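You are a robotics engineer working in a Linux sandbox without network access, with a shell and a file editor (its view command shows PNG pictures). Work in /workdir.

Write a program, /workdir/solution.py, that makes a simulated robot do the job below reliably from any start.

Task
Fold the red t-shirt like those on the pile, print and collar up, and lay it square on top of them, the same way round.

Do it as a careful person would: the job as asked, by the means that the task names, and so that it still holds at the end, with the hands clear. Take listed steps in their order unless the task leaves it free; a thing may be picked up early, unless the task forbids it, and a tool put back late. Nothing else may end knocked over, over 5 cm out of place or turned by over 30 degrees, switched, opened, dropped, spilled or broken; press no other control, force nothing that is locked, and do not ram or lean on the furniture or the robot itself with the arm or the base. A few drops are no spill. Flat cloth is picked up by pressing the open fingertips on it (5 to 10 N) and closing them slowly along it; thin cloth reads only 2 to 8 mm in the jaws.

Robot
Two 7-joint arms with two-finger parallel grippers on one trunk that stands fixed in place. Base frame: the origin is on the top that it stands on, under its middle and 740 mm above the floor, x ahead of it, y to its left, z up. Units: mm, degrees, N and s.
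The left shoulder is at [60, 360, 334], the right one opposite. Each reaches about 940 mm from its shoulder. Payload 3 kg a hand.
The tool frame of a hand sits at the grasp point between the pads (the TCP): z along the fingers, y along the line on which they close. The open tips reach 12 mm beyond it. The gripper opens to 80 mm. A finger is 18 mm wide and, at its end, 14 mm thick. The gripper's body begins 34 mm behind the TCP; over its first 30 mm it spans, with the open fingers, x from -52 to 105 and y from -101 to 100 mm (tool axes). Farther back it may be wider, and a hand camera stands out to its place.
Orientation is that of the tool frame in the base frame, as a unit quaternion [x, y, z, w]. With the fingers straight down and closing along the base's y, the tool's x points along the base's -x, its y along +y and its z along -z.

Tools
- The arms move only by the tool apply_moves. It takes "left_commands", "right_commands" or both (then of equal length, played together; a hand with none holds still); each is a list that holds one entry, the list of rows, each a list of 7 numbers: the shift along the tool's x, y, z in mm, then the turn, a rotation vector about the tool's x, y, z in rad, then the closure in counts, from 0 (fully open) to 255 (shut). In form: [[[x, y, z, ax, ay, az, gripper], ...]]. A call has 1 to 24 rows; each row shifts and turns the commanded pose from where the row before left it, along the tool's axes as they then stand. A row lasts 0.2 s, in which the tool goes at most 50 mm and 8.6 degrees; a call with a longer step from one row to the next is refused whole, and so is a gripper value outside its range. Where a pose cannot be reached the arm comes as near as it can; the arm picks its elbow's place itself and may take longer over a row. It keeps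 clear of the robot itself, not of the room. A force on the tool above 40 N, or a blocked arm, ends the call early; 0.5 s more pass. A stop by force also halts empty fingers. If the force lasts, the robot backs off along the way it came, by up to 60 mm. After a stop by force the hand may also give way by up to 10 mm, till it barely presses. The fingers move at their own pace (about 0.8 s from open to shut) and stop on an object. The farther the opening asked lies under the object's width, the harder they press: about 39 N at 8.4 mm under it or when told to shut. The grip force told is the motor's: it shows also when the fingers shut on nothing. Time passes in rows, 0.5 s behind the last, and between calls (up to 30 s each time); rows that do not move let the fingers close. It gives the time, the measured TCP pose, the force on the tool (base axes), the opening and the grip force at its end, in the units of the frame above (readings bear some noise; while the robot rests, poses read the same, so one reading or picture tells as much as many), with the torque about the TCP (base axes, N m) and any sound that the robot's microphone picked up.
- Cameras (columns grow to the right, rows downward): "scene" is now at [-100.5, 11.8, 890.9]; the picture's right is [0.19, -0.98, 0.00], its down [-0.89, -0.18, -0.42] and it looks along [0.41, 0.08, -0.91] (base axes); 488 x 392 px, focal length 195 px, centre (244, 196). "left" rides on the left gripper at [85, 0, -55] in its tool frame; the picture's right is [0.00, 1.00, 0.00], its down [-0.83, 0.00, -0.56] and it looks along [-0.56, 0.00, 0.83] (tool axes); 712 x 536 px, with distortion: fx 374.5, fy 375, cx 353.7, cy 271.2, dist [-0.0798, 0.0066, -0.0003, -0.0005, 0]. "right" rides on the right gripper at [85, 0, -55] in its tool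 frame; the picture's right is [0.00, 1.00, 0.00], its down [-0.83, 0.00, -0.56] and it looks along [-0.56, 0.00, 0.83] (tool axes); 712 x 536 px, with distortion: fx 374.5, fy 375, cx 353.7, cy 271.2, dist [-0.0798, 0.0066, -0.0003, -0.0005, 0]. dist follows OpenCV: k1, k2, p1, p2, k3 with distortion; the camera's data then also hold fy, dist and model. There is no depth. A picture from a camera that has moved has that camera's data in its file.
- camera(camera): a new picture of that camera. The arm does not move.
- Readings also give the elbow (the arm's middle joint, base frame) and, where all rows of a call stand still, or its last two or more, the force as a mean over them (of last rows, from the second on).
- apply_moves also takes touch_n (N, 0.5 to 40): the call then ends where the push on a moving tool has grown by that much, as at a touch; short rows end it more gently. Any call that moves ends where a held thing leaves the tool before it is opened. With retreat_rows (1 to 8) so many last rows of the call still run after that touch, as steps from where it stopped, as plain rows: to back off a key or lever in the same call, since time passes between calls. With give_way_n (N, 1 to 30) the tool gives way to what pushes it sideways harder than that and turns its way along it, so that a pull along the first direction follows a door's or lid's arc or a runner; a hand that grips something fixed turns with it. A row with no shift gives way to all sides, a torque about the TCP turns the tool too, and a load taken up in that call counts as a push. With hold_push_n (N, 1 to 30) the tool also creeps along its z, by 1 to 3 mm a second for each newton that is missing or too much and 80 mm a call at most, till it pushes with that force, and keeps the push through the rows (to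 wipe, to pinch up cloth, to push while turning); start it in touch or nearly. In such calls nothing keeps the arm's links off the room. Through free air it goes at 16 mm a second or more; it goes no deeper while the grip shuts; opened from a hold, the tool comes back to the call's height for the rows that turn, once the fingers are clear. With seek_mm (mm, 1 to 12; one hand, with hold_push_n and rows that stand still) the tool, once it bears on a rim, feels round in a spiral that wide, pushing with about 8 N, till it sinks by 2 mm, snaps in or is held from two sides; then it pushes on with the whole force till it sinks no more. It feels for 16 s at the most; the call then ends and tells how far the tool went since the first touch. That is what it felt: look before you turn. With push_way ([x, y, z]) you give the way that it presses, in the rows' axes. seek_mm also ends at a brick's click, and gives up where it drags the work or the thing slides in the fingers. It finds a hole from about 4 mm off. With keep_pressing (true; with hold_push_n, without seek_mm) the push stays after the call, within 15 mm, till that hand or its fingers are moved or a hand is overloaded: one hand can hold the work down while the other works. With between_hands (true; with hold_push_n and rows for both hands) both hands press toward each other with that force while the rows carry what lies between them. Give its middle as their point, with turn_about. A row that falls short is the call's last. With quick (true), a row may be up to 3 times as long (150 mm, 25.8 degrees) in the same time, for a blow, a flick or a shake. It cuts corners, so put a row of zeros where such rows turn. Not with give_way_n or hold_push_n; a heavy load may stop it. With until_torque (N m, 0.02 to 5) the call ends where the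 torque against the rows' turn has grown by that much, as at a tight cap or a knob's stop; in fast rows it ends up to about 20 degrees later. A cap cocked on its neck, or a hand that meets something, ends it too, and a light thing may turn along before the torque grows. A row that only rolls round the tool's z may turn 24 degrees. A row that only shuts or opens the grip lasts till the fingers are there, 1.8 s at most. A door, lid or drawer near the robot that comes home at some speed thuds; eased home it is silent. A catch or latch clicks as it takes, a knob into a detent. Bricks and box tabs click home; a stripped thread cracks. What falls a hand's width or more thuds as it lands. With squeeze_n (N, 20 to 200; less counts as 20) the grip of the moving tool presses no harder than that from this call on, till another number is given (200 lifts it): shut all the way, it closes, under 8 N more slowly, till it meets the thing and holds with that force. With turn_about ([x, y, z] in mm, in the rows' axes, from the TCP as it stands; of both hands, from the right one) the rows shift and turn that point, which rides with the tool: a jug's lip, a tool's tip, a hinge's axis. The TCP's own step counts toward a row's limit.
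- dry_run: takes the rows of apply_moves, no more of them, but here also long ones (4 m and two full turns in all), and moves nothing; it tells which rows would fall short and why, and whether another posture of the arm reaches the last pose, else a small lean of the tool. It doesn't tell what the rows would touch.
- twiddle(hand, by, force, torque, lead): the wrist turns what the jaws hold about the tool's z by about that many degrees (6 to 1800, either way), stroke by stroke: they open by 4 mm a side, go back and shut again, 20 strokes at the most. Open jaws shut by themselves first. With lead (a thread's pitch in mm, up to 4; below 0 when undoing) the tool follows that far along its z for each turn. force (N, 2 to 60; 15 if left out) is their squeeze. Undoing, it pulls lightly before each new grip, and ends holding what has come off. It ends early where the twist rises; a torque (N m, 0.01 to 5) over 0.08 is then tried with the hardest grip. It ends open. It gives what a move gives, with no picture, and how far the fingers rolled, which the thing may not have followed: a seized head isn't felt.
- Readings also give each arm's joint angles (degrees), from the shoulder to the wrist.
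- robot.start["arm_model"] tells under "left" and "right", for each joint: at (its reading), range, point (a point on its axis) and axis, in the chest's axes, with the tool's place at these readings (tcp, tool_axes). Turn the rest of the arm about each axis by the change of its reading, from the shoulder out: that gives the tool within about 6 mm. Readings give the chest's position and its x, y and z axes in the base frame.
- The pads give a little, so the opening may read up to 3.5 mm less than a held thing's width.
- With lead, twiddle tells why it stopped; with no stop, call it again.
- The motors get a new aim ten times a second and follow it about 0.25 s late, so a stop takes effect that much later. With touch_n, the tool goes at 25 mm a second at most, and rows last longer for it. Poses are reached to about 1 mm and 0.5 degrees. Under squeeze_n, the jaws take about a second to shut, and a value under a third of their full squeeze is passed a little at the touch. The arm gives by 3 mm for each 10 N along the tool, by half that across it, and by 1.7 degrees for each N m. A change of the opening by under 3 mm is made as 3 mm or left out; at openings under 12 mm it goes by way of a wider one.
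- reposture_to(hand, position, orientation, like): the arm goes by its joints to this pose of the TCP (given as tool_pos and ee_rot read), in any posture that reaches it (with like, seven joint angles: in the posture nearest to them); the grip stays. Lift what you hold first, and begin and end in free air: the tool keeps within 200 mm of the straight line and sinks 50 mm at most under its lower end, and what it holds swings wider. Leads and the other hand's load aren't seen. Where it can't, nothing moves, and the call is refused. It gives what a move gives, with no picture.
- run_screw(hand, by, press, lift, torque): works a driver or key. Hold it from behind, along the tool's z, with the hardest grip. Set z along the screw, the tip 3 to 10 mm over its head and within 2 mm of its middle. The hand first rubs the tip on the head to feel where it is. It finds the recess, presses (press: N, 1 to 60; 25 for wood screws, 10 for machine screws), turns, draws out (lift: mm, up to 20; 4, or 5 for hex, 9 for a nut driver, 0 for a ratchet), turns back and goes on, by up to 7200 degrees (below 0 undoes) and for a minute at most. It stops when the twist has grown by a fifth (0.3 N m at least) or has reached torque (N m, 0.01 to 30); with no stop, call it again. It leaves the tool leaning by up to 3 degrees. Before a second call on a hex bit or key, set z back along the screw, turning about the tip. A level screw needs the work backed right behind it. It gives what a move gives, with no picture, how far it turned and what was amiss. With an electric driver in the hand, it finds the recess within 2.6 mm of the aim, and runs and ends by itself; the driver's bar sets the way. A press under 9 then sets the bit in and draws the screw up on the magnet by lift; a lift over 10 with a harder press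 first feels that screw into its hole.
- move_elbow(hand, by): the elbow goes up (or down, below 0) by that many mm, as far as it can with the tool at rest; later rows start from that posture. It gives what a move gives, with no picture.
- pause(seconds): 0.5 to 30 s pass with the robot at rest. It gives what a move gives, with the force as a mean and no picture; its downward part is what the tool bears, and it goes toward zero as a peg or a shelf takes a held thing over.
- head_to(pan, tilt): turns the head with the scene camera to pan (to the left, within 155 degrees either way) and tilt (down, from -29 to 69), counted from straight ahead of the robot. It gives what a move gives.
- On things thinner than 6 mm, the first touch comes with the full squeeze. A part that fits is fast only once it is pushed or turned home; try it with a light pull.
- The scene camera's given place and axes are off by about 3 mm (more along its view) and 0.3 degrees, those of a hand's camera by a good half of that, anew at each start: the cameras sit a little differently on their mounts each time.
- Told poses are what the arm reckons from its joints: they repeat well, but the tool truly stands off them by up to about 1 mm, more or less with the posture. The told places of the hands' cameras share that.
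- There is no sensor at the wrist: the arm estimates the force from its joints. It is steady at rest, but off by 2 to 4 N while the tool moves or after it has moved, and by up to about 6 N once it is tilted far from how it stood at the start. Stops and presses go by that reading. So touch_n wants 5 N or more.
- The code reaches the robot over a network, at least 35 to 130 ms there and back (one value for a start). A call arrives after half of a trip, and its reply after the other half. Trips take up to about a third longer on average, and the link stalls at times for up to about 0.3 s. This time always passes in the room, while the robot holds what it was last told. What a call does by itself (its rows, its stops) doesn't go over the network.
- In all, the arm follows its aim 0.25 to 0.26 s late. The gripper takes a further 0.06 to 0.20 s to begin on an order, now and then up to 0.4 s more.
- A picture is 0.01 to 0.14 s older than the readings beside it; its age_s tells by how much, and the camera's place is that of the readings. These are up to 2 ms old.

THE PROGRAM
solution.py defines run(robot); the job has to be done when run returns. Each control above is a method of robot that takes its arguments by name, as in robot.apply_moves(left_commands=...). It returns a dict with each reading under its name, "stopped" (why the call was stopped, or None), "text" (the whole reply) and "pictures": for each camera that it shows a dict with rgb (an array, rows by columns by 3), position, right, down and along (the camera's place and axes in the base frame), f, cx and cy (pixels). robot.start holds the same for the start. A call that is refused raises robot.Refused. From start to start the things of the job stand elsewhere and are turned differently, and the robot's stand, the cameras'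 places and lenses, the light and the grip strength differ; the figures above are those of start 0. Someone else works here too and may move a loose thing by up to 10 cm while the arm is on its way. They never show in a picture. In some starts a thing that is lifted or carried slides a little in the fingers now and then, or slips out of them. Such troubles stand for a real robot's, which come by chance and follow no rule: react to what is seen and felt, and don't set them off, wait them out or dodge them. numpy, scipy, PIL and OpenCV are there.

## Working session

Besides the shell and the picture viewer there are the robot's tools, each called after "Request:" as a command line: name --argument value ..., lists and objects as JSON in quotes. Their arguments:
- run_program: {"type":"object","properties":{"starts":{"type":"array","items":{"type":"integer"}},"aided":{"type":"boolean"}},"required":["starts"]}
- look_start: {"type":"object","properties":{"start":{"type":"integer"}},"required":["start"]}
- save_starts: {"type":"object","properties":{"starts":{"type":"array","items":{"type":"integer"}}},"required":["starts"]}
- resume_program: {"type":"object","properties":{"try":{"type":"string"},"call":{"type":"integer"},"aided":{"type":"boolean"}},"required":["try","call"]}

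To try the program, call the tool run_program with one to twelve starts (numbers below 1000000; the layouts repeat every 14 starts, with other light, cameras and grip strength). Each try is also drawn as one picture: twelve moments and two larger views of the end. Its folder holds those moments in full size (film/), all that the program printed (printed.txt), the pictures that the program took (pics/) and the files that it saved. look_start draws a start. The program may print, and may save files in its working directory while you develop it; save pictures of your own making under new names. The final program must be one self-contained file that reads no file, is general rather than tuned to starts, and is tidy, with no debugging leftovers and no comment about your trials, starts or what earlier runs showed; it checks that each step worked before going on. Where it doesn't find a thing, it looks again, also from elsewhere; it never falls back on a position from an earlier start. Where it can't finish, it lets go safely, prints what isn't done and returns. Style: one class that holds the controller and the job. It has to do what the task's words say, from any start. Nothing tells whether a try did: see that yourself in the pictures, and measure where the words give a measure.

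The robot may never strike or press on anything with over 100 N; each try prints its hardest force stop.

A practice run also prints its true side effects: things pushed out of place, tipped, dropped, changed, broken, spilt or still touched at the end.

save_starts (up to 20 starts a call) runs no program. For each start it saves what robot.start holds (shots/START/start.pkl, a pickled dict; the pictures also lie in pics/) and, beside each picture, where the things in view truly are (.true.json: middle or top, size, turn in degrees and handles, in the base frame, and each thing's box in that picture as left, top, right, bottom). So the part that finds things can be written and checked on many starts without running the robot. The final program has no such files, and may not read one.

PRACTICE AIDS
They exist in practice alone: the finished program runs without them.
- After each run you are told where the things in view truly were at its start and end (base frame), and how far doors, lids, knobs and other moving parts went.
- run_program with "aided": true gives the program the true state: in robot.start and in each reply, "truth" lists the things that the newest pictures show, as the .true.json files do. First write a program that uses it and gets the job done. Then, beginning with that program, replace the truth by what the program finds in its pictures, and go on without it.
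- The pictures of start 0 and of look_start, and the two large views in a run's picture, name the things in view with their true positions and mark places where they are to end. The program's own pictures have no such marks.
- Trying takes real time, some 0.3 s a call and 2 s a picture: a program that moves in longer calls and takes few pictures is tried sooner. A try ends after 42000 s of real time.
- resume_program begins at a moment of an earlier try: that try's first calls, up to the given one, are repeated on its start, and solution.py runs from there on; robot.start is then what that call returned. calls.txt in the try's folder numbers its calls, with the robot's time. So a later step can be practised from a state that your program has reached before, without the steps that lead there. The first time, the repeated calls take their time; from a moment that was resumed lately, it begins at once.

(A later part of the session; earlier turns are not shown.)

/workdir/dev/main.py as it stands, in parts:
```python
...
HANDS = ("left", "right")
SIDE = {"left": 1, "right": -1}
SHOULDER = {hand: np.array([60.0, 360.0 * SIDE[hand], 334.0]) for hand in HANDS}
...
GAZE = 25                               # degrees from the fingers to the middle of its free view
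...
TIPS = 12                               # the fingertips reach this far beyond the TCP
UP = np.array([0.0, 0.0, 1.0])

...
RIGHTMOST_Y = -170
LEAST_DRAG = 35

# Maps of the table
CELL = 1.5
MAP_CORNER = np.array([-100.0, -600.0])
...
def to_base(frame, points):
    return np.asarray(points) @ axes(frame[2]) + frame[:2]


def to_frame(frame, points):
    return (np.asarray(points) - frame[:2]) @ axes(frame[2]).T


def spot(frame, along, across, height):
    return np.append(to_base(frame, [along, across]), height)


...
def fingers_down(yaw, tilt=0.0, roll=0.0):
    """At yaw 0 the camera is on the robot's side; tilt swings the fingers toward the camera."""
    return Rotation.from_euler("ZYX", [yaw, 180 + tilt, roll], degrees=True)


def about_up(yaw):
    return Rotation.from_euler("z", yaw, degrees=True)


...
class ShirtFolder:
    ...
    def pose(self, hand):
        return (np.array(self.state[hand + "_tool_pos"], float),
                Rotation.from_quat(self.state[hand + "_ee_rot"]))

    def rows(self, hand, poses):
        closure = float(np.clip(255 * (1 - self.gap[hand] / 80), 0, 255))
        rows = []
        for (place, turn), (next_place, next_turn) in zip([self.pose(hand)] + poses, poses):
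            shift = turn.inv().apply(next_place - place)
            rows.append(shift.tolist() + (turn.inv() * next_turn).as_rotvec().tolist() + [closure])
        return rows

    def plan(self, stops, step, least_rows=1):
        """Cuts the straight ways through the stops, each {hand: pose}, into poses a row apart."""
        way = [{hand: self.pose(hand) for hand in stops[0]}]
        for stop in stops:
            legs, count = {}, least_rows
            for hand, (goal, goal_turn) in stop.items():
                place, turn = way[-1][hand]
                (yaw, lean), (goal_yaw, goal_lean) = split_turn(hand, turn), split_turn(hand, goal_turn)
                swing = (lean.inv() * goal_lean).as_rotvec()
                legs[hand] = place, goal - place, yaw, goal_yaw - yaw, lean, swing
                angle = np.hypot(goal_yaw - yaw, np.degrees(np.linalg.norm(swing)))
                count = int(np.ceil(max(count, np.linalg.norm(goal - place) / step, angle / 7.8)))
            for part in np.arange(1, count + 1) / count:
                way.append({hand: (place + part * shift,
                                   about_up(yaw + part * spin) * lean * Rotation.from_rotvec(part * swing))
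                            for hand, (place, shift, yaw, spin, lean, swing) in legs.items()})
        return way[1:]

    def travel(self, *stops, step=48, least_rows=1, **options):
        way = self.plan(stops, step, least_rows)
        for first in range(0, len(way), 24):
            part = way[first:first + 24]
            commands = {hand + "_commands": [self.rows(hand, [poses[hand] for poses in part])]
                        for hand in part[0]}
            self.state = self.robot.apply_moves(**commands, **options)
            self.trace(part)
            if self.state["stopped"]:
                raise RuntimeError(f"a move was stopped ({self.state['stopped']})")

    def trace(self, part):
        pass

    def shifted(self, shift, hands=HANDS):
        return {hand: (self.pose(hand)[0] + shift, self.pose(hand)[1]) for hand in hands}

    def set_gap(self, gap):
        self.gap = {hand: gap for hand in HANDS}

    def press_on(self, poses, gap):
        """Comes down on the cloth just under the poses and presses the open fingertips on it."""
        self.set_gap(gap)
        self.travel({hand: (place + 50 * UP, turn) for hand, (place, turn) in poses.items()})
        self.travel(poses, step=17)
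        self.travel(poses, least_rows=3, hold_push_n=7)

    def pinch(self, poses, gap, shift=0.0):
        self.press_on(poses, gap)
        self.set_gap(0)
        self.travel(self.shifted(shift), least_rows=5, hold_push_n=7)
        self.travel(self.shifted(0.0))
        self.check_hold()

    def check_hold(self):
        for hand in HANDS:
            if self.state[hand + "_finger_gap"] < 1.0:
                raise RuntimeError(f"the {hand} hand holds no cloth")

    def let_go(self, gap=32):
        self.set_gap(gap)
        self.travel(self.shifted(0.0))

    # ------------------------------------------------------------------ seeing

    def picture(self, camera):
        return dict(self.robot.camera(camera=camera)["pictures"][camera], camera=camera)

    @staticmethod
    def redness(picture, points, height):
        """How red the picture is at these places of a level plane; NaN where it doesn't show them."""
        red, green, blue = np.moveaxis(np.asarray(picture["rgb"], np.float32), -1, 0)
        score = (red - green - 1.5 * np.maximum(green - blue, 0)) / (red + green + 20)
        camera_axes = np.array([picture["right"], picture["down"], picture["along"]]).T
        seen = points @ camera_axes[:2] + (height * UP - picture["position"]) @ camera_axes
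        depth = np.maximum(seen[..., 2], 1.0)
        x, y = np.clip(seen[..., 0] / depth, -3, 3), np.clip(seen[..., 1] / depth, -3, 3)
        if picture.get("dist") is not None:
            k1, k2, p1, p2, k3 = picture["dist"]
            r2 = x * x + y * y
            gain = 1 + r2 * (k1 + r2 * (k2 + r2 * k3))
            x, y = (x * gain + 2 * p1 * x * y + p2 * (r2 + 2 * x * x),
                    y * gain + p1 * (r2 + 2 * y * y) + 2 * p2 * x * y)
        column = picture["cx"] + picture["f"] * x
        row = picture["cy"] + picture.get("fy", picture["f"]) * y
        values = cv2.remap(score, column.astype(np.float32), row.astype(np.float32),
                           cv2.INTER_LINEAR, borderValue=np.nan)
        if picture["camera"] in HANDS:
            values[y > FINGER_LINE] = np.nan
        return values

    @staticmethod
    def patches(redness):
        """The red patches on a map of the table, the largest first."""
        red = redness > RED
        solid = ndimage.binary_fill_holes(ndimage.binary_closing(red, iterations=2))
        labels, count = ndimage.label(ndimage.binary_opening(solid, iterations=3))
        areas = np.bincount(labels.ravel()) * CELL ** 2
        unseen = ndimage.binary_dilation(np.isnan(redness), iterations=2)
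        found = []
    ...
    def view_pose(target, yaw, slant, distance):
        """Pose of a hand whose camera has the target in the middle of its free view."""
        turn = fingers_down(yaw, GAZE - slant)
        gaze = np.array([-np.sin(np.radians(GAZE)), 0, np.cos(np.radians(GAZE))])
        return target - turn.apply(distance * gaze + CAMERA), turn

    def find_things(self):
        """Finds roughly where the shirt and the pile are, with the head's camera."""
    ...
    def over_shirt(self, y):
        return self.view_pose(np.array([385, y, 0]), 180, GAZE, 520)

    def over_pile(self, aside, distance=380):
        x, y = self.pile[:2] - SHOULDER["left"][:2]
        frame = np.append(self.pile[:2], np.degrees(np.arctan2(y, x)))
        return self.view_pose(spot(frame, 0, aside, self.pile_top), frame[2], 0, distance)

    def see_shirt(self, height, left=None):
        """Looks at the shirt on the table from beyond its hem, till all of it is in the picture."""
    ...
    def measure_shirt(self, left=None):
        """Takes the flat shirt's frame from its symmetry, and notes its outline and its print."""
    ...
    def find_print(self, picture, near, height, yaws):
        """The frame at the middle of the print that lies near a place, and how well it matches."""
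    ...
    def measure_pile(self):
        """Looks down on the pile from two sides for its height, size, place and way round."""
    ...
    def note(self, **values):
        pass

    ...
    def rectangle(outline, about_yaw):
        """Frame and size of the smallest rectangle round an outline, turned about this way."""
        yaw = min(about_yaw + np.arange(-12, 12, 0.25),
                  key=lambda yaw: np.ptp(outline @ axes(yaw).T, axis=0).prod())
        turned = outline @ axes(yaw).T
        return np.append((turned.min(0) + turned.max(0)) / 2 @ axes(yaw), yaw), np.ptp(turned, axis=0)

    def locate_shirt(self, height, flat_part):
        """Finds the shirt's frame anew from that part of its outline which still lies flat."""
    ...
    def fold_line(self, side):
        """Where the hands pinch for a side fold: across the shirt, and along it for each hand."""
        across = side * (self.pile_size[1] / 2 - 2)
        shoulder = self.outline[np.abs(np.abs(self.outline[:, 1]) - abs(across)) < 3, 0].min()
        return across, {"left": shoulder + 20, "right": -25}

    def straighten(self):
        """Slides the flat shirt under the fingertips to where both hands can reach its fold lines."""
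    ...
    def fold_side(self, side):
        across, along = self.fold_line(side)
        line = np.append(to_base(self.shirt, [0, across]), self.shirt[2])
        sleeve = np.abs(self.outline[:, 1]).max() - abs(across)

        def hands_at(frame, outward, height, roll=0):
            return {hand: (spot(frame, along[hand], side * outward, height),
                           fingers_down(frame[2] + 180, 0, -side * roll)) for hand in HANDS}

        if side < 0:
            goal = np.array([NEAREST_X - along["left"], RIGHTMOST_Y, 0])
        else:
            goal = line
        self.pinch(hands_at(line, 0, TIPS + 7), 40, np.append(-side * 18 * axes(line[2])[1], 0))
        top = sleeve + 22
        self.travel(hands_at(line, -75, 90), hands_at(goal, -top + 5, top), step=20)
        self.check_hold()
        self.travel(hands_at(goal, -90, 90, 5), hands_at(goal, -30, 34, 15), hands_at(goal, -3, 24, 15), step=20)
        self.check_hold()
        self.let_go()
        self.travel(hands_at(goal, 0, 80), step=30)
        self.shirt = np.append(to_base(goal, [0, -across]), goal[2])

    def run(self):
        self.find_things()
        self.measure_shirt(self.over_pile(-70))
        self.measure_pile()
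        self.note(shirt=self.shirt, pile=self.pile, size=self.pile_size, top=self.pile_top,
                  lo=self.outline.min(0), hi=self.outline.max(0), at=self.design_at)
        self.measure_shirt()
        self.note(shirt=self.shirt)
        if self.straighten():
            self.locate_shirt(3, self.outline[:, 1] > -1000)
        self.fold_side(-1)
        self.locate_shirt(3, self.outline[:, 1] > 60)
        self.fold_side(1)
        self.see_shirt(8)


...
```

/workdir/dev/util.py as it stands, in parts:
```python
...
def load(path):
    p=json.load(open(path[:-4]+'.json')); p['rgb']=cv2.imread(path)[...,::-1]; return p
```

View /tmp/m.png

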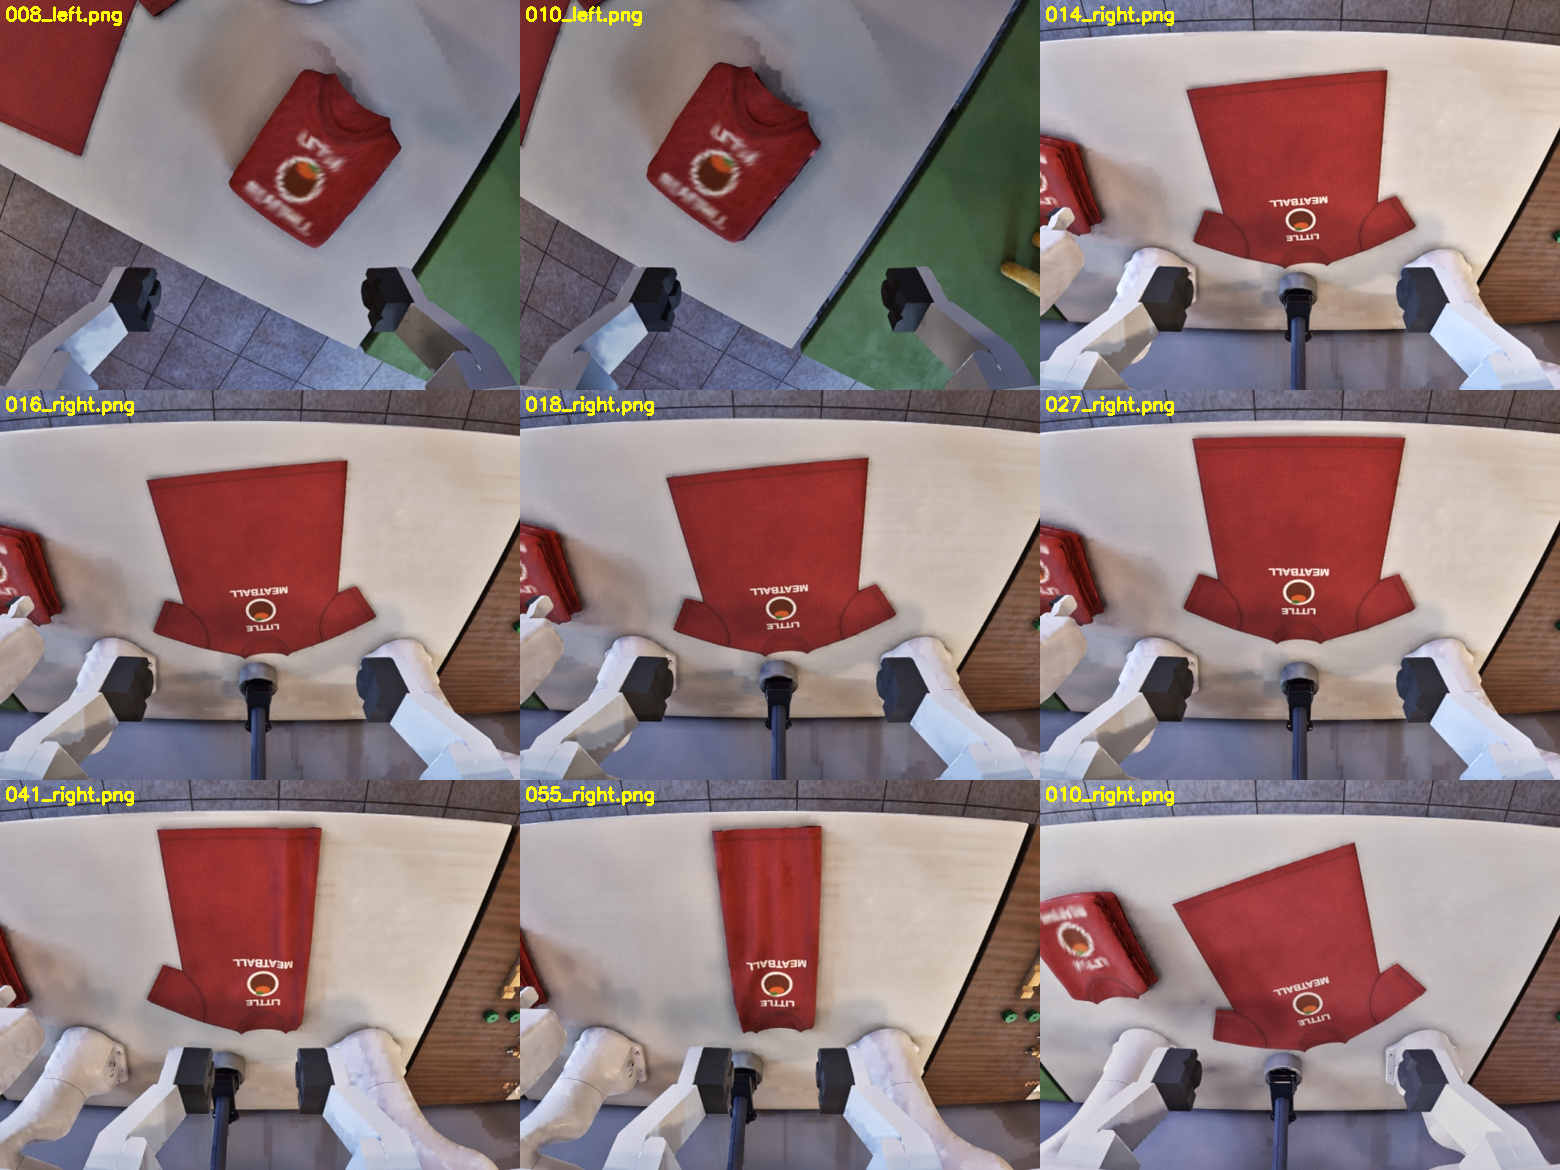

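```bash
cd /workdir && cat > dev/e2.py <<'E'

PILES=[(288,529,-14),(304,461,-13),(403,420,24),(315,447,8),(292,472,32),(324,521,-8),(371,461,-3),(376,391,-26),(337,457,-8),(364,357,9),(327,459,-29),(438,259,-3),(367,382,33),(383,417,-3)]
def span(h,p,R):
    t=R.apply([0,0,1]); w=SHOULDER[h]-(p-207*t); ax=w@t
    return np.hypot(ax,np.linalg.norm(w-ax*t)-88)
def cross(h,fr,a,c,z,roll,tilt):
    R=Rotation.from_euler('ZY',[fr[2],roll],degrees=True)*fingers_down(-90*SIDE[h],-tilt)
    return spot(fr,a,SIDE[h]*c,z)-R.apply([0,0,12]),R
def run(robot):
    s=ShirtFolder(robot); s.set_gap(0)
    f0=np.array([400,0,0.])
    s.travel({h:cross(h,f0,50,200,300,0,14) for h in HANDS})
    s.travel({h:cross(h,f0,0,50,300,0,14) for h in HANDS})
    f1=np.array([380,300,0.])
    s.travel({h:cross(h,f1,0,50,280,40,14) for h in HANDS})
    def dry(stops):
        r=robot.dry_run(**{h+'_commands':[s.rows(h,[x[h] for x in stops])] for h in stops[0]})
        return r
    for i in (0,4,1,3):
        fr=np.array(PILES[i],float)
        for rl,rr,tr in ((60,60,16),(60,30,16),(60,0,16),(60,30,30),(60,60,30),(80,45,20)):
            A=np.arange(-30,-135,-10)
            st=[{'left':cross('left',fr,a,48,270,rl,14),'right':cross('right',fr,a,48,270,rr,tr)} for a in A]
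            r=dry(st); print(i,'start',rl,rr,tr,'span',[round(span(h,*st[6][h])) for h in HANDS],r['text'][:700])
    for i in (2,4,5):
        fr=np.array(PILES[i],float)
        for rl,rr,tr in ((40,0,16),(40,-20,30)):
            A=np.arange(30,125,10)
            st=[{'left':cross('left',fr,a,48,82,rl,14),'right':cross('right',fr,a,48,82,rr,tr)} for a in A]
            r=dry(st); print(i,'end',rl,rr,tr,'span',[round(span('right',*x['right'])) for x in st],r['text'][:700])
    print({k:v for k,v in r.items()})
    for tl,tr in ((0,0),(8,8),(14,14),(0,18)):
        st=[{'left':cross('left',f1,0,c,280,40,tl),'right':cross('right',f1,0,c,280,40,tr)} for c in np.arange(80,10,-5)]
        print('close',tl,tr,dry(st)['text'][:500])
E
cat dev/main.py dev/hooks.py dev/e2.py > solution.py
```

```text
(no output)
```

Request:
run_program --starts '[1]' --aided true

```text
start 1: the program ran to its end; ended at 10 s after 37 calls; force stops 0; side effects: none; picture: runs/015_start1/film.png
truly, at the start (base frame, mm): red t-shirt middle [312.0, -3.0, 2.0], its own corners (two of the hem, then the upper outer ends) [[565.0, -135.0, 2.0], [518.0, 195.0, 2.0], [163.0, 231.0, 2.0], [234.0, -269.0, 3.0]], the middle of its top edge [111.0, -31.0, 2.0], 100% lying open; folded red t-shirt middle [304.0, 461.0, 52.0], turned 77.0 degrees; folded red t-shirt middle [303.0, 475.0, 31.0], turned 78.0 degrees; folded red t-shirt middle [297.0, 468.0, 10.0], turned 76.0 degrees
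truly, at the end (base frame, mm): red t-shirt middle [312.0, -3.0, 2.0], its own corners (two of the hem, then the upper outer ends) [[565.0, -135.0, 2.0], [518.0, 195.0, 2.0], [163.0, 231.0, 2.0], [234.0, -269.0, 3.0]], the middle of its top edge [111.0, -31.0, 2.0], 100% lying open; folded red t-shirt middle [304.0, 461.0, 52.0], turned 77.0 degrees; folded red t-shirt middle [303.0, 475.0, 31.0], turned 78.0 degrees; folded red t-shirt middle [297.0, 468.0, 10.0], turned 76.0 degrees
is in reach
2 end 40 0 16 span [723, 731, 739, 747, 756, 764, 772, 781, 789, 798] right hand would fall short: row 1, 2, 3, 4, 5, 6, 7, 8, 9, 10 (row 1: the arm is stretched; short by 7.0 mm and 1.0 degrees; no clear posture reaches the last pose from here)
2 end 40 -20 30 span [662, 670, 678, 686, 695, 703, 711, 719, 727, 736] right hand would fall short: row 9, 10 (row 9: the arm is stretched; short by 9.0 mm and 0.0 degrees; no clear posture reaches the last pose from here)
4 end 40 0 16 span [734, 742, 750, 759, 767, 775, 783, 792, 800, 809] right hand would fall short: row 1, 2, 3, 4, 5, 6, 7, 8, 9, 10 (row 1: the arm is stretched; short by 34.0 mm and 6.0 degrees; no clear posture reaches the last pose from here)
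4 end 40 -20 30 span [674, 682, 690, 698, 706, 714, 722, 730, 738, 747] right hand would fall short: row 8, 9, 10 (row 8: the arm is stretched; short by 12.0 mm and 0.0 degrees; no clear posture reaches the last pose from here)
5 end 40 0 16 span [737, 739, 741, 743, 746, 748, 751, 754, 756, 759] right hand would fall short: row 1, 2, 3, 4, 5, 6, 7, 8, 9, 10 (row 1: the arm is stretched; short by 30.0 mm and 4.0 degrees; no clear posture reaches the last pose from here)
5 end 40 -20 30 span [695, 697, 698, 700, 702, 704, 706, 709, 711, 714] every row is in reach
{'stopped': None, 'text': 'every row is in reach', 'every row is in reach': '', 'truth': [{'name': 'red t-shirt', 'centre': [312.0, -3.0, 2.0], 'corners': [[565.0, -135.0, 2.0], [518.0, 195.0, 2.0], [163.0, 231.0, 2.0], [234.0, -269.0, 3.0]], 'top_z': 9.0, 'own_corners': [[565.0, -135.0, 2.0], [518.0, 195.0, 2.0], [163.0, 231.0, 2.0], [234.0, -269.0, 3.0]], 'lies_open': 1.0, 'neck': [111.0, -31.0, 2.0]}, {'name': 'folded red t-shirt', 'centre': [304.0, 461.0, 52.0], 'size': [189.0, 229.0, 21.0], 'yaw': 77.0, 'tilt': 0, 'foot_top_z': [42.0, 62.0]}, {'name': 'folded red t-shirt', 'centre': [303.0, 475.0, 31.0], 'size': [189.0, 229.0, 21.0], 'yaw': 78.0, 'tilt': 0, 'foot_top_z': [18.0, 43.0]}, {'name': 'folded red t-shirt', 'centre': [297.0, 468.0, 10.0], 'size': [189.0, 229.0, 21.0], 'yaw': 76.0, 'tilt': 0, 'foot_top_z': [-2.0, 22.0]}], 'pictures': {}}
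close 0 0 right hand would fall short: row 14 (row 14: the arm is stretched; short by 6.0 mm and 0.0 degrees; no clear posture reaches the last pose from here; it does with the tool turned by [23.0, 0.0, -19.0] degrees about the base axes)
close 8 8 every row is in reach
close 14 14 every row is in reach
close 0 18 every row is in reach
```

```bash
cd /workdir && cut -c1-260 runs/015*/printed.txt
```

```text
[3.0 2s] run:470 l: [450,203,311] F[-1,2,2] g0.0 j[28,-23,-10,147,12,52,-79] ex23 | r: [450,-202,312] F[0,1,1] g0.0 j[31,-24,-13,147,10,52,-77] ex25 | 
[4.6 2s] run:471 l: [400,52,312] F[-2,0,2] g0.0 j[36,-18,3,144,16,46,-62] ex42 | r: [400,-53,311] F[-1,0,2] g0.0 j[39,-18,0,144,15,46,-60] ex45 | 
[6.6 3s] run:473 l: [386,354,289] F[-1,-1,1] g0.0 j[19,-10,-24,135,8,94,-90] ex88 | r: [386,247,291] F[-1,0,2] g0.0 j[44,36,10,78,35,82,-42] ex230 | 
0 start 60 60 16 span [374, 729] right hand would fall short: row 1, 2, 3, 4, 5, 6, 7, 8, 9, 10, 11 (row 1: the arm is stretched; short by 44.0 mm and 4.0 degrees; no clear posture reaches the last pose from here)
0 start 60 30 16 span [374, 731] right hand would fall short: row 1, 2, 3, 4, 5, 6, 7, 8, 9, 10, 11 (row 1: the arm is stretched; short by 29.0 mm and 2.0 degrees; no clear posture reaches the last pose from here)
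0 start 60 0 16 span [374, 739] right hand would fall short: row 1, 2, 3, 4, 5, 6, 7, 8, 9, 10, 11 (row 1: the arm would meet the other arm; short by 65.0 mm and 10.0 degrees; no clear posture reaches the last pose from here)
0 start 60 30 30 span [374, 687] right hand would fall short: row 6, 7, 8, 9, 10, 11 (row 6: the arm would meet the other arm; short by 6.0 mm and 0.0 degrees; no clear posture reaches the last pose from here)
0 start 60 60 30 span [374, 685] every row is in reach
0 start 80 45 20 span [395, 716] right hand would fall short: row 11 (row 11: the arm would meet the other arm; short by 4.0 mm and 0.0 degrees; no clear posture reaches the last pose from here)
4 start 60 60 16 span [336, 801] right hand would fall short: row 1, 2, 3, 4, 5, 6, 7, 8, 9, 10, 11 (row 1: the arm is stretched; short by 120.0 mm and 23.0 degrees; no clear posture reaches the last pose from here)
4 start 60 30 16 span [336, 734] right hand would fall short: row 1, 2, 3, 4, 5, 6, 7, 8 (row 1: the arm is stretched; short by 83.0 mm and 14.0 degrees; no clear posture reaches the last pose from here; it does with the tool turned by [6.0, -13.0, -4.0] degre
4 start 60 0 16 span [336, 651] every row is in reach
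4 start 60 30 30 span [336, 691] right hand would fall short: row 1, 2, 3 (row 1: the arm is stretched; short by 36.0 mm and 5.0 degrees; no clear posture reaches the last pose from here; it does with the tool turned by [4.0, -13.0, -6.0] degrees about the bas
4 start 60 60 30 span [336, 750] right hand would fall short: row 1, 2, 3, 4, 5, 6, 7, 8, 9, 10 (row 1: the arm is stretched; short by 94.0 mm and 15.0 degrees; no clear posture reaches the last pose from here; it does with the tool turned by [13.0, 8.0, -26.0
4 start 80 45 20 span [372, 757] right hand would fall short: row 1, 2, 3, 4, 5, 6, 7, 8, 9, 10, 11 (row 1: the arm is stretched; short by 98.0 mm and 14.0 degrees; no clear posture reaches the last pose from here; it does with the tool turned by [9.0, -28.0, 
1 start 60 60 16 span [364, 674] every row is in reach
1 start 60 30 16 span [364, 671] right hand would fall short: row 10, 11 (row 10: the arm would meet the other arm; short by 10.0 mm and 0.0 degrees; no clear posture reaches the last pose from here)
1 start 60 0 16 span [364, 674] right hand would fall short: row 3, 4, 5, 6, 7, 8, 9, 10, 11 (row 3: the arm would meet the other arm; short by 9.0 mm and 0.0 degrees; no clear posture reaches the last pose from here)
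1 start 60 30 30 span [364, 625] right hand would fall short: row 9, 10, 11 (row 9: the arm would meet the other arm; short by 10.0 mm and 0.0 degrees; no clear posture reaches the last pose from here)
1 start 60 60 30 span [364, 627] every row is in reach
1 start 80 45 20 span [390, 658] every row is in reach
3 start 60 60 16 span [365, 716] right hand would fall short: row 1, 2, 3, 4, 5 (row 1: the arm is stretched; short by 50.0 mm and 6.0 degrees; no clear posture reaches the last pose from here; it does with the tool turned by [-3.0, -30.0, -4.0] degrees about 
3 start 60 30 16 span [365, 680] every row is in reach
3 start 60 0 16 span [365, 638] right hand would fall short: row 8, 9, 10, 11 (row 8: the arm would meet the other arm; short by 12.0 mm and 0.0 degrees; no clear posture reaches the last pose from here; it does with the tool turned by [-4.0, 29.0, 8.0] degree
3 start 60 30 30 span [365, 629] every row is in reach
3 start 60 60 30 span [365, 661] every row is in reach
3 start 80 45 20 span [400, 684] every row is in reach
2 end 40 0 16 span [723, 731, 739, 747, 756, 764, 772, 781, 789, 798] right hand would fall short: row 1, 2, 3, 4, 5, 6, 7, 8, 9, 10 (row 1: the arm is stretched; short by 7.0 mm and 1.0 degrees; no clear posture reaches the last pose from here)
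2 end 40 -20 30 span [662, 670, 678, 686, 695, 703, 711, 719, 727, 736] right hand would fall short: row 9, 10 (row 9: the arm is stretched; short by 9.0 mm and 0.0 degrees; no clear posture reaches the last pose from here)
4 end 40 0 16 span [734, 742, 750, 759, 767, 775, 783, 792, 800, 809] right hand would fall short: row 1, 2, 3, 4, 5, 6, 7, 8, 9, 10 (row 1: the arm is stretched; short by 34.0 mm and 6.0 degrees; no clear posture reaches the last pose from here)
4 end 40 -20 30 span [674, 682, 690, 698, 706, 714, 722, 730, 738, 747] right hand would fall short: row 8, 9, 10 (row 8: the arm is stretched; short by 12.0 mm and 0.0 degrees; no clear posture reaches the last pose from here)
5 end 40 0 16 span [737, 739, 741, 743, 746, 748, 751, 754, 756, 759] right hand would fall short: row 1, 2, 3, 4, 5, 6, 7, 8, 9, 10 (row 1: the arm is stretched; short by 30.0 mm and 4.0 degrees; no clear posture reaches the last pose from here)
5 end 40 -20 30 span [695, 697, 698, 700, 702, 704, 706, 709, 711, 714] every row is in reach
{'stopped': None, 'text': 'every row is in reach', 'every row is in reach': '', 'truth': [{'name': 'red t-shirt', 'centre': [312.0, -3.0, 2.0], 'corners': [[565.0, -135.0, 2.0], [518.0, 195.0, 2.0], [163.0, 231.0, 2.0], [234.0, -269.0, 3.0]], 'top_z': 9.0, 'ow
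close 0 0 right hand would fall short: row 14 (row 14: the arm is stretched; short by 6.0 mm and 0.0 degrees; no clear posture reaches the last pose from here; it does with the tool turned by [23.0, 0.0, -19.0] degrees about the base axes)
close 8 8 every row is in reach
close 14 14 every row is in reach
close 0 18 every row is in reach
```

```bash
cd /workdir && python3 - <<'E'
s=open('dev/e2.py').read()
s=s[:s.index('    for i in (0,4,1,3):')]+'''    import re,pickle
    s.travel({'left':cross('left',np.array([300,500,0.]),-80,48,270,60,14),'right':cross('right',np.array([340,420,0.]),0,48,270,30,25)})
    rng=np.random.default_rng(0); D=[]
    for k in range(400):
        fr=np.array([rng.uniform(280,330),rng.uniform(400,540),rng.uniform(-30,33)]); rr=rng.uniform(-15,65); tr=rng.uniform(14,38); tw=rng.uniform(-25,10); z=rng.uniform(230,300)
        st=[]
        for a in np.arange(0,-190,-8):
            p,R=cross('right',fr,a,48,z,rr,tr); R=about_up(tw)*R
            if span('right',p,R)<712: st.append({'right':(p,R)})
        if len(st)<6: continue
        t=dry(st)['text']; m=re.search(r'row (\\d+): (.*?); short by ([\\d.]+)',t)
        D.append(([(x['right'][0],x['right'][1].as_quat()) for x in st],m and (int(m[1]),m[2],float(m[3]))))
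    pickle.dump(D,open('guard.pkl','wb'))
'''
open('dev/e2.py','w').write(s)
E
cat dev/main.py dev/hooks.py dev/e2.py > solution.py
```

```text
(no output)
```

Request:
run_program --starts '[1]' --aided true

```text
start 1: the program ran to its end; ended at 48 s after 379 calls; force stops 0; side effects: none; picture: runs/016_start1/film.png
truly, at the start (base frame, mm): red t-shirt middle [312.0, -3.0, 2.0], its own corners (two of the hem, then the upper outer ends) [[565.0, -135.0, 2.0], [518.0, 195.0, 2.0], [163.0, 231.0, 2.0], [234.0, -269.0, 3.0]], the middle of its top edge [111.0, -31.0, 2.0], 100% lying open; folded red t-shirt middle [304.0, 461.0, 52.0], turned 77.0 degrees; folded red t-shirt middle [303.0, 475.0, 31.0], turned 78.0 degrees; folded red t-shirt middle [297.0, 468.0, 10.0], turned 76.0 degrees
truly, at the end (base frame, mm): red t-shirt middle [312.0, -3.0, 2.0], its own corners (two of the hem, then the upper outer ends) [[565.0, -135.0, 2.0], [518.0, 195.0, 2.0], [163.0, 231.0, 2.0], [234.0, -269.0, 3.0]], the middle of its top edge [111.0, -31.0, 2.0], 100% lying open; folded red t-shirt middle [304.0, 461.0, 52.0], turned 77.0 degrees; folded red t-shirt middle [303.0, 475.0, 31.0], turned 78.0 degrees; folded red t-shirt middle [297.0, 468.0, 10.0], turned 76.0 degrees
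[3.0 2s] run:470 l: [450,203,311] F[-2,2,4] g0.0 j[28,-23,-10,147,12,52,-79] ex22 | r: [450,-202,312] F[0,1,1] g0.0 j[31,-23,-13,147,10,52,-78] ex25 | 
[4.4 2s] run:471 l: [400,53,311] F[-2,-1,1] g0.0 j[36,-18,3,144,16,47,-61] ex41 | r: [400,-53,312] F[-1,0,2] g0.0 j[39,-18,0,144,15,46,-60] ex45 | 
[6.4 3s] run:473 l: [386,354,289] F[-3,0,2] g0.0 j[19,-10,-24,135,8,94,-90] ex89 | r: [388,247,292] F[0,-1,2] g0.0 j[46,36,8,78,36,83,-42] ex227 | 
[9.0 5s] run:478 l: [232,551,277] F[0,-4,1] g0.0 j[5,-9,-38,141,-19,107,-106] ex77 | r: [345,367,279] F[-1,0,2] g0.0 j[55,42,10,71,35,61,-37] ex205 |
```

```bash
cd /workdir && f=$(find runs/016* -name guard.pkl) && python3 - $f <<'E'
import sys,pickle,numpy as np,collections
from scipy.spatial.transform import Rotation as Rot
from scipy.optimize import least_squares
D=pickle.load(open(sys.argv[1],'rb')); print(len(D),collections.Counter(d[1] and d[1][1] for d in D))
S=np.array([60,360,334.]); SR=np.array([60,-360,334.])
def feats(p,q):
    R=Rot.from_quat(q); t=R.apply([0,0,1]); fl=p-207*t; w=SR-fl; w-=w@t*t; wr=fl+88*w/np.linalg.norm(w)
    P=np.vstack([p+R.apply([[0,100,-50],[0,-100,-50],[105,0,-60]]),wr])
    d=np.linalg.norm((P-S)[:,:2],axis=1)
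    return [min(d[:2]),d[2],d[3]]
F=[];ok=[]
for st,m in D:
    if m and m[0]>1: F.append(feats(*st[m[0]-1])+[m[2]]); ok.append(feats(*st[m[0]-2]))
    elif not m: ok.append(feats(*st[-1]))
F=np.array(F); ok=np.array(ok); print(len(F),ok.min(0))
r=least_squares(lambda c:(c-F[:,:3]).max(1)-F[:,3],[130,130,170]); print(r.x,np.percentile(r.fun,[0,5,50,95,100]),np.bincount((r.x-F[:,:3]).argmax(1)))
print(F[np.argsort(r.fun)[:8]].round())
E
```

```text
375 Counter({'the arm would meet the other arm': 348, None: 27})
335 [ 57.33567286  59.25634648 138.64922072]
[ 92.24609327  80.01651142 170.43291318] [-62.91170785 -25.01770547   2.14130548  20.78138874  34.83413248] [214  47  74]
[[146. 237. 280.   9.]
 [151. 254. 287.   3.]
 [131. 242. 271.   3.]
 [119. 242. 260.  10.]
 [117. 112. 210.  10.]
 [118. 254. 269.   8.]
 [119. 135. 195.   8.]
 [113. 110. 197.   9.]]
```

```bash
cd /workdir && python3 - <<'E'
s=open('dev/main.py').read()
def rep(a,b,new):
    global s
    i=s.index(a); j=s.index(b,i); s=s[:i]+new+s[j:]
rep('    def rows(self','    def plan(self','''    def rows(self, hand, poses, gaps):
        rows = []
        for (place, turn), (goal, goal_turn), gap in zip([self.pose(hand)] + poses, poses, gaps):
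            rows.append(turn.inv().apply(goal - place).tolist()
                        + (turn.inv() * goal_turn).as_rotvec().tolist()
                        + [float(np.clip(255 * (1 - gap / 80), 0, 255))])
        return rows

''')
rep('    def travel(self','    def trace(self','''    def travel(self, *stops, step=48, least_rows=1, gap=None, **options):
        """Moves the hands through the stops, while their fingers go evenly to the gap."""
        way = self.plan(stops, step, least_rows)
        gaps = {hand: np.linspace(self.gap[hand], self.gap[hand] if gap is None else gap,
                                  len(way) + 1)[1:] for hand in way[0]}
        for first in range(0, len(way), 24):
            part = slice(first, first + 24)
            commands = {hand + "_commands":
                        [self.rows(hand, [poses[hand] for poses in way[part]], gaps[hand][part])]
                        for hand in gaps}
            self.state = self.robot.apply_moves(**commands, **options)
            self.gap.update({hand: gaps[hand][part][-1] for hand in gaps})
            self.trace(way[part])
            if self.state["stopped"]:
                raise RuntimeError(f"a move was stopped ({self.state['stopped']})")

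''')
rep('    def set_gap(self','    def check_hold','''    def press_on(self, poses, gap):
        """Comes down on the cloth just under the poses and presses the open fingertips on it."""
        self.travel({hand: (place + 50 * UP, turn) for hand, (place, turn) in poses.items()}, gap=gap)
        self.travel(poses, step=17)
        self.travel(poses, least_rows=3, hold_push_n=7)

    def pinch(self, poses, gap, shift=0.0):
        self.press_on(poses, gap)
        self.travel(self.shifted(shift), least_rows=5, gap=0, hold_push_n=7)
        self.check_hold()

''')
rep('    def let_go(self','    # ------------------------------------------------------------------ seeing','''    def let_go(self, gap=32):
        self.travel(self.shifted(0.0), gap=gap)

    @staticmethod
    def side_by_side(hand, frame, along, height, roll, tilt=SPLAY, twist=0.0, across=GRIP_ACROSS):
        """Pose with the fingertips at this place, closing along the frame, the camera outward.

        Roll points the fingers toward the collar, and tilt leans the hand away from the other.
        """
        turn = (Rotation.from_euler("ZY", [frame[2] + twist, roll], degrees=True)
                * fingers_down(-90 * SIDE[hand], -tilt))
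        return spot(frame, along, SIDE[hand] * across, height) - turn.apply(TIPS * UP), turn

    @staticmethod
    def excess(hand, place, turn):
        """By how much a pose overstretches the arm and comes too near the left shoulder."""
        fingers = turn.apply(UP)
        flange = place - HAND_LENGTH * fingers
        inward = np.cross(fingers, np.cross(SHOULDER[hand] - flange, fingers))
        wrist = flange + WRIST_OFFSET * inward / np.linalg.norm(inward)
        parts = np.vstack([place + turn.apply([[0, 100, -50], [0, -100, -50], [105, 0, -60]]), wrist])
        room = np.linalg.norm((parts - SHOULDER["left"])[:, :2], axis=1)
        return np.maximum(0, np.append(np.linalg.norm(wrist - SHOULDER[hand]) - ARM_REACH,
                                       np.array([110, 110, 100, 180]) - room))

    def within_reach(self, hand, frame, along, height, roll):
        """Like side_by_side, but leaning the hand as the arm's reach and the pile under it demand."""
        def pose_for(change):
            return self.side_by_side(hand, frame, along, height, roll + change[0], SPLAY + change[1], change[2])

        def cost(change):
            place, turn = pose_for(change)
            body = place + turn.apply(BODY)
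            floor = np.where(to_frame(frame, body[:, :2])[:, 0] < along - 50, self.pile_top + 35, 12)
            return np.concatenate([change / [25, 10, 15], [max(0, -change[1])],
                                   self.excess(hand, place, turn) / 2,
                                   np.maximum(0, floor - body[:, 2]) / 2])

        return pose_for(least_squares(cost, np.ones(3)).x)

''')
s=s.replace('''UP = np.array''','''HAND_LENGTH = 207                       # from the TCP to the last joint
WRIST_OFFSET = 88
ARM_REACH = 709                         # from the shoulder to the wrist
BODY = np.array([[30, 100, -34], [-30, 100, -34], [30, -100, -34], [-30, -100, -34],
                 [105, 35, -34], [105, -35, -34]])    # lowest corners of a gripper's body
UP = np.array''')
s=s.replace('''LEAST_DRAG = 35
''','''LEAST_DRAG = 35
GRIP_ACROSS = 48        # side by side, the fingertips are this far from the middle
SPLAY = 16              # and the hands lean apart by so many degrees
''')
s=s.replace("return self.view_pose(np.array([385, y, 0]), 180, GAZE, 520)","return self.view_pose(np.array([375, y, 0]), 180, GAZE, 560)")
s=s.replace("across = side * (self.pile_size[1] / 2 - 2)","across = side * (self.pile_size[1] / 2 + 5)")
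s=s.replace("top = sleeve + 22","top = sleeve + 13")
s=s.replace("hands_at(goal, -top + 5, top)","hands_at(goal, -top, top)")
rep('    def run(self)','def run(robot)','''    def measure_strip(self, left=None):
        picture, patch = self.see_shirt(8, left)
        frame, size = self.rectangle(patch["outline"], self.shirt[2])
        along, across = to_frame(frame, patch["outline"]).T
        body = np.abs(along) < size[0] / 2 - 45
        edges = [np.polyfit(along[body & (side * across > 0)], across[body & (side * across > 0)], 1)
                 for side in (1, -1)]
        slope, offset = np.mean(edges, axis=0)
        hem = np.median(along[(along > 0) & (np.abs(across) < 60)])
        self.shirt = np.append(to_base(frame, [hem, offset + slope * hem]), frame[2] + np.degrees(slope))
        score, design = self.find_print(picture, np.median(patch["print"], axis=0), 12, range(-42, 43, 6))
        self.note(strip=self.shirt, size=size, widths=np.polyval(edges[0] - edges[1], [-200, 0, 200]),
                  score=score, design=to_frame(self.shirt, design[:2]), yaw=design[2] - self.shirt[2])

    def lift_by_middle(self):
        length = -self.outline[:, 0].min()
        fold = self.pile_size[0] + 15 - length

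        def hands_at(height, across=GRIP_ACROSS, ahead=0):
            return {hand: self.side_by_side(hand, self.shirt, fold + ahead, height, 0, across=across) for hand in HANDS}

        self.travel(hands_at(190, 150, 60))
        self.pinch(hands_at(11), 50)
        self.travel(hands_at(90), hands_at(250, ahead=40), step=20)
        self.check_hold()

    def lay_on_pile(self):
        def hands_at(frame, along, height, roll):
            return {hand: self.within_reach(hand, frame, along, self.pile_top + height, roll) for hand in HANDS}

        end = self.pile_size[0] / 2 - 12
        first = to_base(self.pile, [end - 195, 0])
        here = np.append((self.pose("left")[0] + self.pose("right")[0])[:2] / 2, self.shirt[2])
        beside = np.array([max(first[0], 330), first[1] - 90, self.pile[2]])
        carry = [hands_at(here + part * (beside - here), 0, 245, 55 * min(1, 1.5 * part))
                 for part in np.linspace(0, 1, 7)[1:]]
        carry += [hands_at(np.append(place, self.pile[2]), 0, 240, 60) for place in np.linspace(beside[:2], first, 4)[1:]]
        self.travel(*carry, step=28)
        self.check_hold()
        self.peek()
        self.travel(hands_at(self.pile, end - 195, 205, 60),
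                    *[hands_at(self.pile, *stop) for stop in np.linspace([end - 195, 205, 60], [end - 25, 38, 45], 7)[1:]],
                    hands_at(self.pile, end, 28, 45), step=15)
        self.check_hold()
        self.peek()
        self.let_go(35)
        self.travel({hand: (self.pose(hand)[0] + 40 * UP - self.pose(hand)[1].apply(30 * UP), self.pose(hand)[1])
                     for hand in HANDS}, step=25)
        self.travel({"right": (np.array([420, 80, 260]), fingers_down(90))}, gap=80)

    def peek(self):
        pass

    def run(self):
        self.find_things()
        self.measure_shirt(self.over_pile(-70))
        self.measure_pile()
        self.note(shirt=self.shirt, pile=self.pile, size=self.pile_size, top=self.pile_top,
                  lo=self.outline.min(0), hi=self.outline.max(0), at=self.design_at)
        self.measure_shirt()
        self.note(shirt=self.shirt)
        if self.straighten():
            self.measure_shirt()
        self.fold_side(-1)
        self.locate_shirt(3, self.outline[:, 1] > 60)
        self.fold_side(1)
        self.measure_strip()
        self.lift_by_middle()
        self.lay_on_pile()
        self.inspect()

    def inspect(self):
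        self.travel(self.shifted(100 * UP, ["left"]), {"left": self.over_pile(0)}, gap=80)
        picture = self.picture("left")
        score, design = self.find_print(picture, self.pile[:2], self.pile_top + 30, self.pile[2] + np.arange(-30, 31, 6))
        self.note(score=score, design=to_frame(self.pile, design[:2]), yaw=design[2] - self.pile[2])


''')
open('dev/main.py','w').write(s)
E
cat >> dev/hooks.py <<'E'
def _peek(s):
    for c in ('scene','left'): s.robot.camera(camera=c)
    s.picture('right')
ShirtFolder.peek=_peek
E
cat > /tmp/a.py <<'E'
import sys; sys.path.insert(0,'dev')
from main import *
import main,time
PILES=[(288,529,-14),(304,461,-13),(403,420,24),(315,447,8),(292,472,32),(324,521,-8),(371,461,-3),(376,391,-26),(337,457,-8),(364,357,9),(327,459,-29),(438,259,-3),(367,382,33),(383,417,-3)]
s=ShirtFolder.__new__(ShirtFolder); s.pile_top=55
ls=main.least_squares; last=[0]
def L(*a,**k): r=ls(*a,**k); last[0]=r; return r
main.least_squares=L
t=time.time()
for i,p in enumerate(PILES):
    o=[]
    for h,a,z,r in (('left',-95,205,60),('right',-95,205,60),('right',-10,120,52),('right',75,38,45),('right',100,28,45)):
        q=s.within_reach(h,np.array(p,float),a,55+z,r); x=last[0].x+[r,16,0]
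        o.append(f"{x.round().astype(int).tolist()} e{s.excess(h,*q)[0]:.0f},{s.excess(h,*q)[1:].max():.0f},{2*last[0].fun[-6:].max():.0f}")
    print(i,*o,sep=' | ')
print(time.time()-t)
E
python3 /tmp/a.py
```

```text
0 | [60, 16, 0] e0,0,0 | [60, 18, -4] e0,0,0 | [50, 20, -7] e0,0,0 | [40, 24, -11] e0,0,0 | [39, 25, -13] e0,0,0
1 | [60, 16, 0] e0,0,0 | [60, 16, 0] e0,0,0 | [52, 16, 0] e0,0,0 | [44, 16, -1] e0,0,0 | [42, 17, -3] e0,0,0
2 | [60, 16, 0] e0,0,0 | [44, 21, -9] e0,0,0 | [17, 22, -9] e0,0,0 | [-15, 23, -5] e0,0,0 | [34, 15, -95] e9,0,11
3 | [60, 16, 0] e0,0,0 | [60, 16, -1] e0,0,0 | [44, 19, -6] e0,0,0 | [21, 23, -9] e0,0,0 | [15, 25, -13] e0,0,0
4 | [60, 16, 0] e0,0,0 | [42, 22, -10] e0,0,0 | [14, 23, -9] e0,0,0 | [-16, 28, -10] e1,0,0 | [39, 15, -95] e14,0,16
5 | [60, 16, 0] e0,0,0 | [59, 20, -7] e0,0,0 | [48, 23, -12] e0,0,0 | [36, 29, -19] e0,0,0 | [37, 32, -23] e0,0,0
6 | [60, 16, 0] e0,0,0 | [59, 17, -2] e0,0,0 | [45, 20, -7] e0,0,0 | [25, 26, -12] e0,0,0 | [25, 28, -18] e0,0,0
7 | [60, 16, 0] e0,0,0 | [60, 16, 0] e0,0,0 | [52, 16, 0] e0,0,0 | [45, 16, 0] e0,0,0 | [45, 16, 0] e0,0,0
8 | [60, 16, 0] e0,0,0 | [60, 16, 0] e0,0,0 | [51, 17, -1] e0,0,0 | [36, 20, -7] e0,0,0 | [33, 22, -8] e0,0,0
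9 | [60, 16, 0] e0,0,0 | [60, 16, 0] e0,0,0 | [52, 16, 0] e0,0,0 | [31, 19, -5] e0,0,0 | [26, 20, -6] e0,0,0
10 | [60, 16, 0] e0,0,0 | [60, 16, 0] e0,0,0 | [52, 16, 0] e0,0,0 | [45, 16, 0] e0,0,0 | [45, 16, 0] e0,0,0
11 | [60, 16, 0] e0,0,0 | [60, 16, 0] e0,0,0 | [52, 16, 0] e0,0,0 | [45, 16, 0] e0,0,0 | [43, 16, -1] e0,0,0
12 | [60, 16, 0] e0,0,0 | [48, 19, -6] e0,0,0 | [24, 20, -7] e0,0,0 | [-2, 20, -6] e0,0,0 | [-12, 21, -5] e0,0,0
13 | [60, 16, 0] e0,0,0 | [60, 16, 0] e0,0,0 | [49, 17, -3] e0,0,0 | [31, 21, -8] e0,0,0 | [26, 23, -9] e0,0,0
0.5151753425598145
```

```bash
cd /workdir && cat > dev/ed.py <<'E'
class Ed:
    def __init__(s,f='dev/main.py'): s.f=f; s.s=open(f).read()
    def block(s,a,b,new):
        i=s.s.index(a); j=s.s.index(b,i+1); s.s=s.s[:i]+new+s.s[j:]
    def rep(s,a,b):
        assert s.s.count(a)==1,(s.s.count(a),a); s.s=s.s.replace(a,b)
    def save(s): open(s.f,'w').write(s.s)
E
python3 - <<'E'
import sys; sys.path.insert(0,'dev')
from ed import Ed
e=Ed()
e.block('        def pose_for(change):','    # ------------------------------------------------------------------ seeing','''        def pose_for(change):
            return self.side_by_side(hand, frame, along, *(change + [height, roll, SPLAY, 0]))

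        def cost(change):
            place, turn = pose_for(change)
            body = place + turn.apply(BODY)
            floor = np.where(to_frame(frame, body[:, :2])[:, 0] < along - 50, self.pile_top + 35, 12)
            return np.concatenate([change / [8, 25, 10, 15], self.excess(hand, place, turn) / 2,
                                   np.maximum(0, floor - body[:, 2]) / 2])

        return pose_for(least_squares(cost, np.ones(4), bounds=([0, -90, 0, -30], [20, 20, 25, 10])).x)

''')
e.save()
E
sed -i 's/x=last\[0\].x+\[r,16,0\]/x=last[0].x+[0,r,16,0]/' /tmp/a.py; python3 /tmp/a.py | cut -d'|' -f1,5,6; cat dev/main.py dev/hooks.py > solution.py
```

```text
0 | [0, 40, 24, -11] e0,0,0 | [0, 39, 25, -13] e0,0,0
1 | [0, 44, 16, -1] e0,0,0 | [0, 42, 17, -3] e0,0,0
2 | [0, -15, 23, -5] e0,0,0 | [18, -21, 30, -11] e1,0,1
3 | [0, 21, 23, -9] e0,0,0 | [1, 14, 25, -12] e0,0,0
4 | [3, -19, 26, -7] e0,0,0 | [20, -22, 32, -13] e7,0,4
5 | [1, 36, 29, -19] e0,0,0 | [1, 37, 32, -23] e0,0,0
6 | [0, 25, 26, -12] e0,0,0 | [1, 24, 28, -17] e0,0,0
7 | [0, 45, 16, 0] e0,0,0 | [0, 45, 16, 0] e0,0,0
8 | [0, 36, 20, -7] e0,0,0 | [0, 33, 22, -8] e0,0,0
9 | [0, 31, 19, -5] e0,0,0 | [0, 26, 20, -6] e0,0,0
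10 | [0, 45, 16, 0] e0,0,0 | [0, 45, 16, 0] e0,0,0
11 | [0, 45, 16, 0] e0,0,0 | [0, 43, 16, -1] e0,0,0
12 | [0, -2, 20, -6] e0,0,0 | [0, -12, 21, -5] e0,0,0
13 | [0, 31, 21, -8] e0,0,0 | [0, 26, 23, -9] e0,0,0
0.8580477237701416
```

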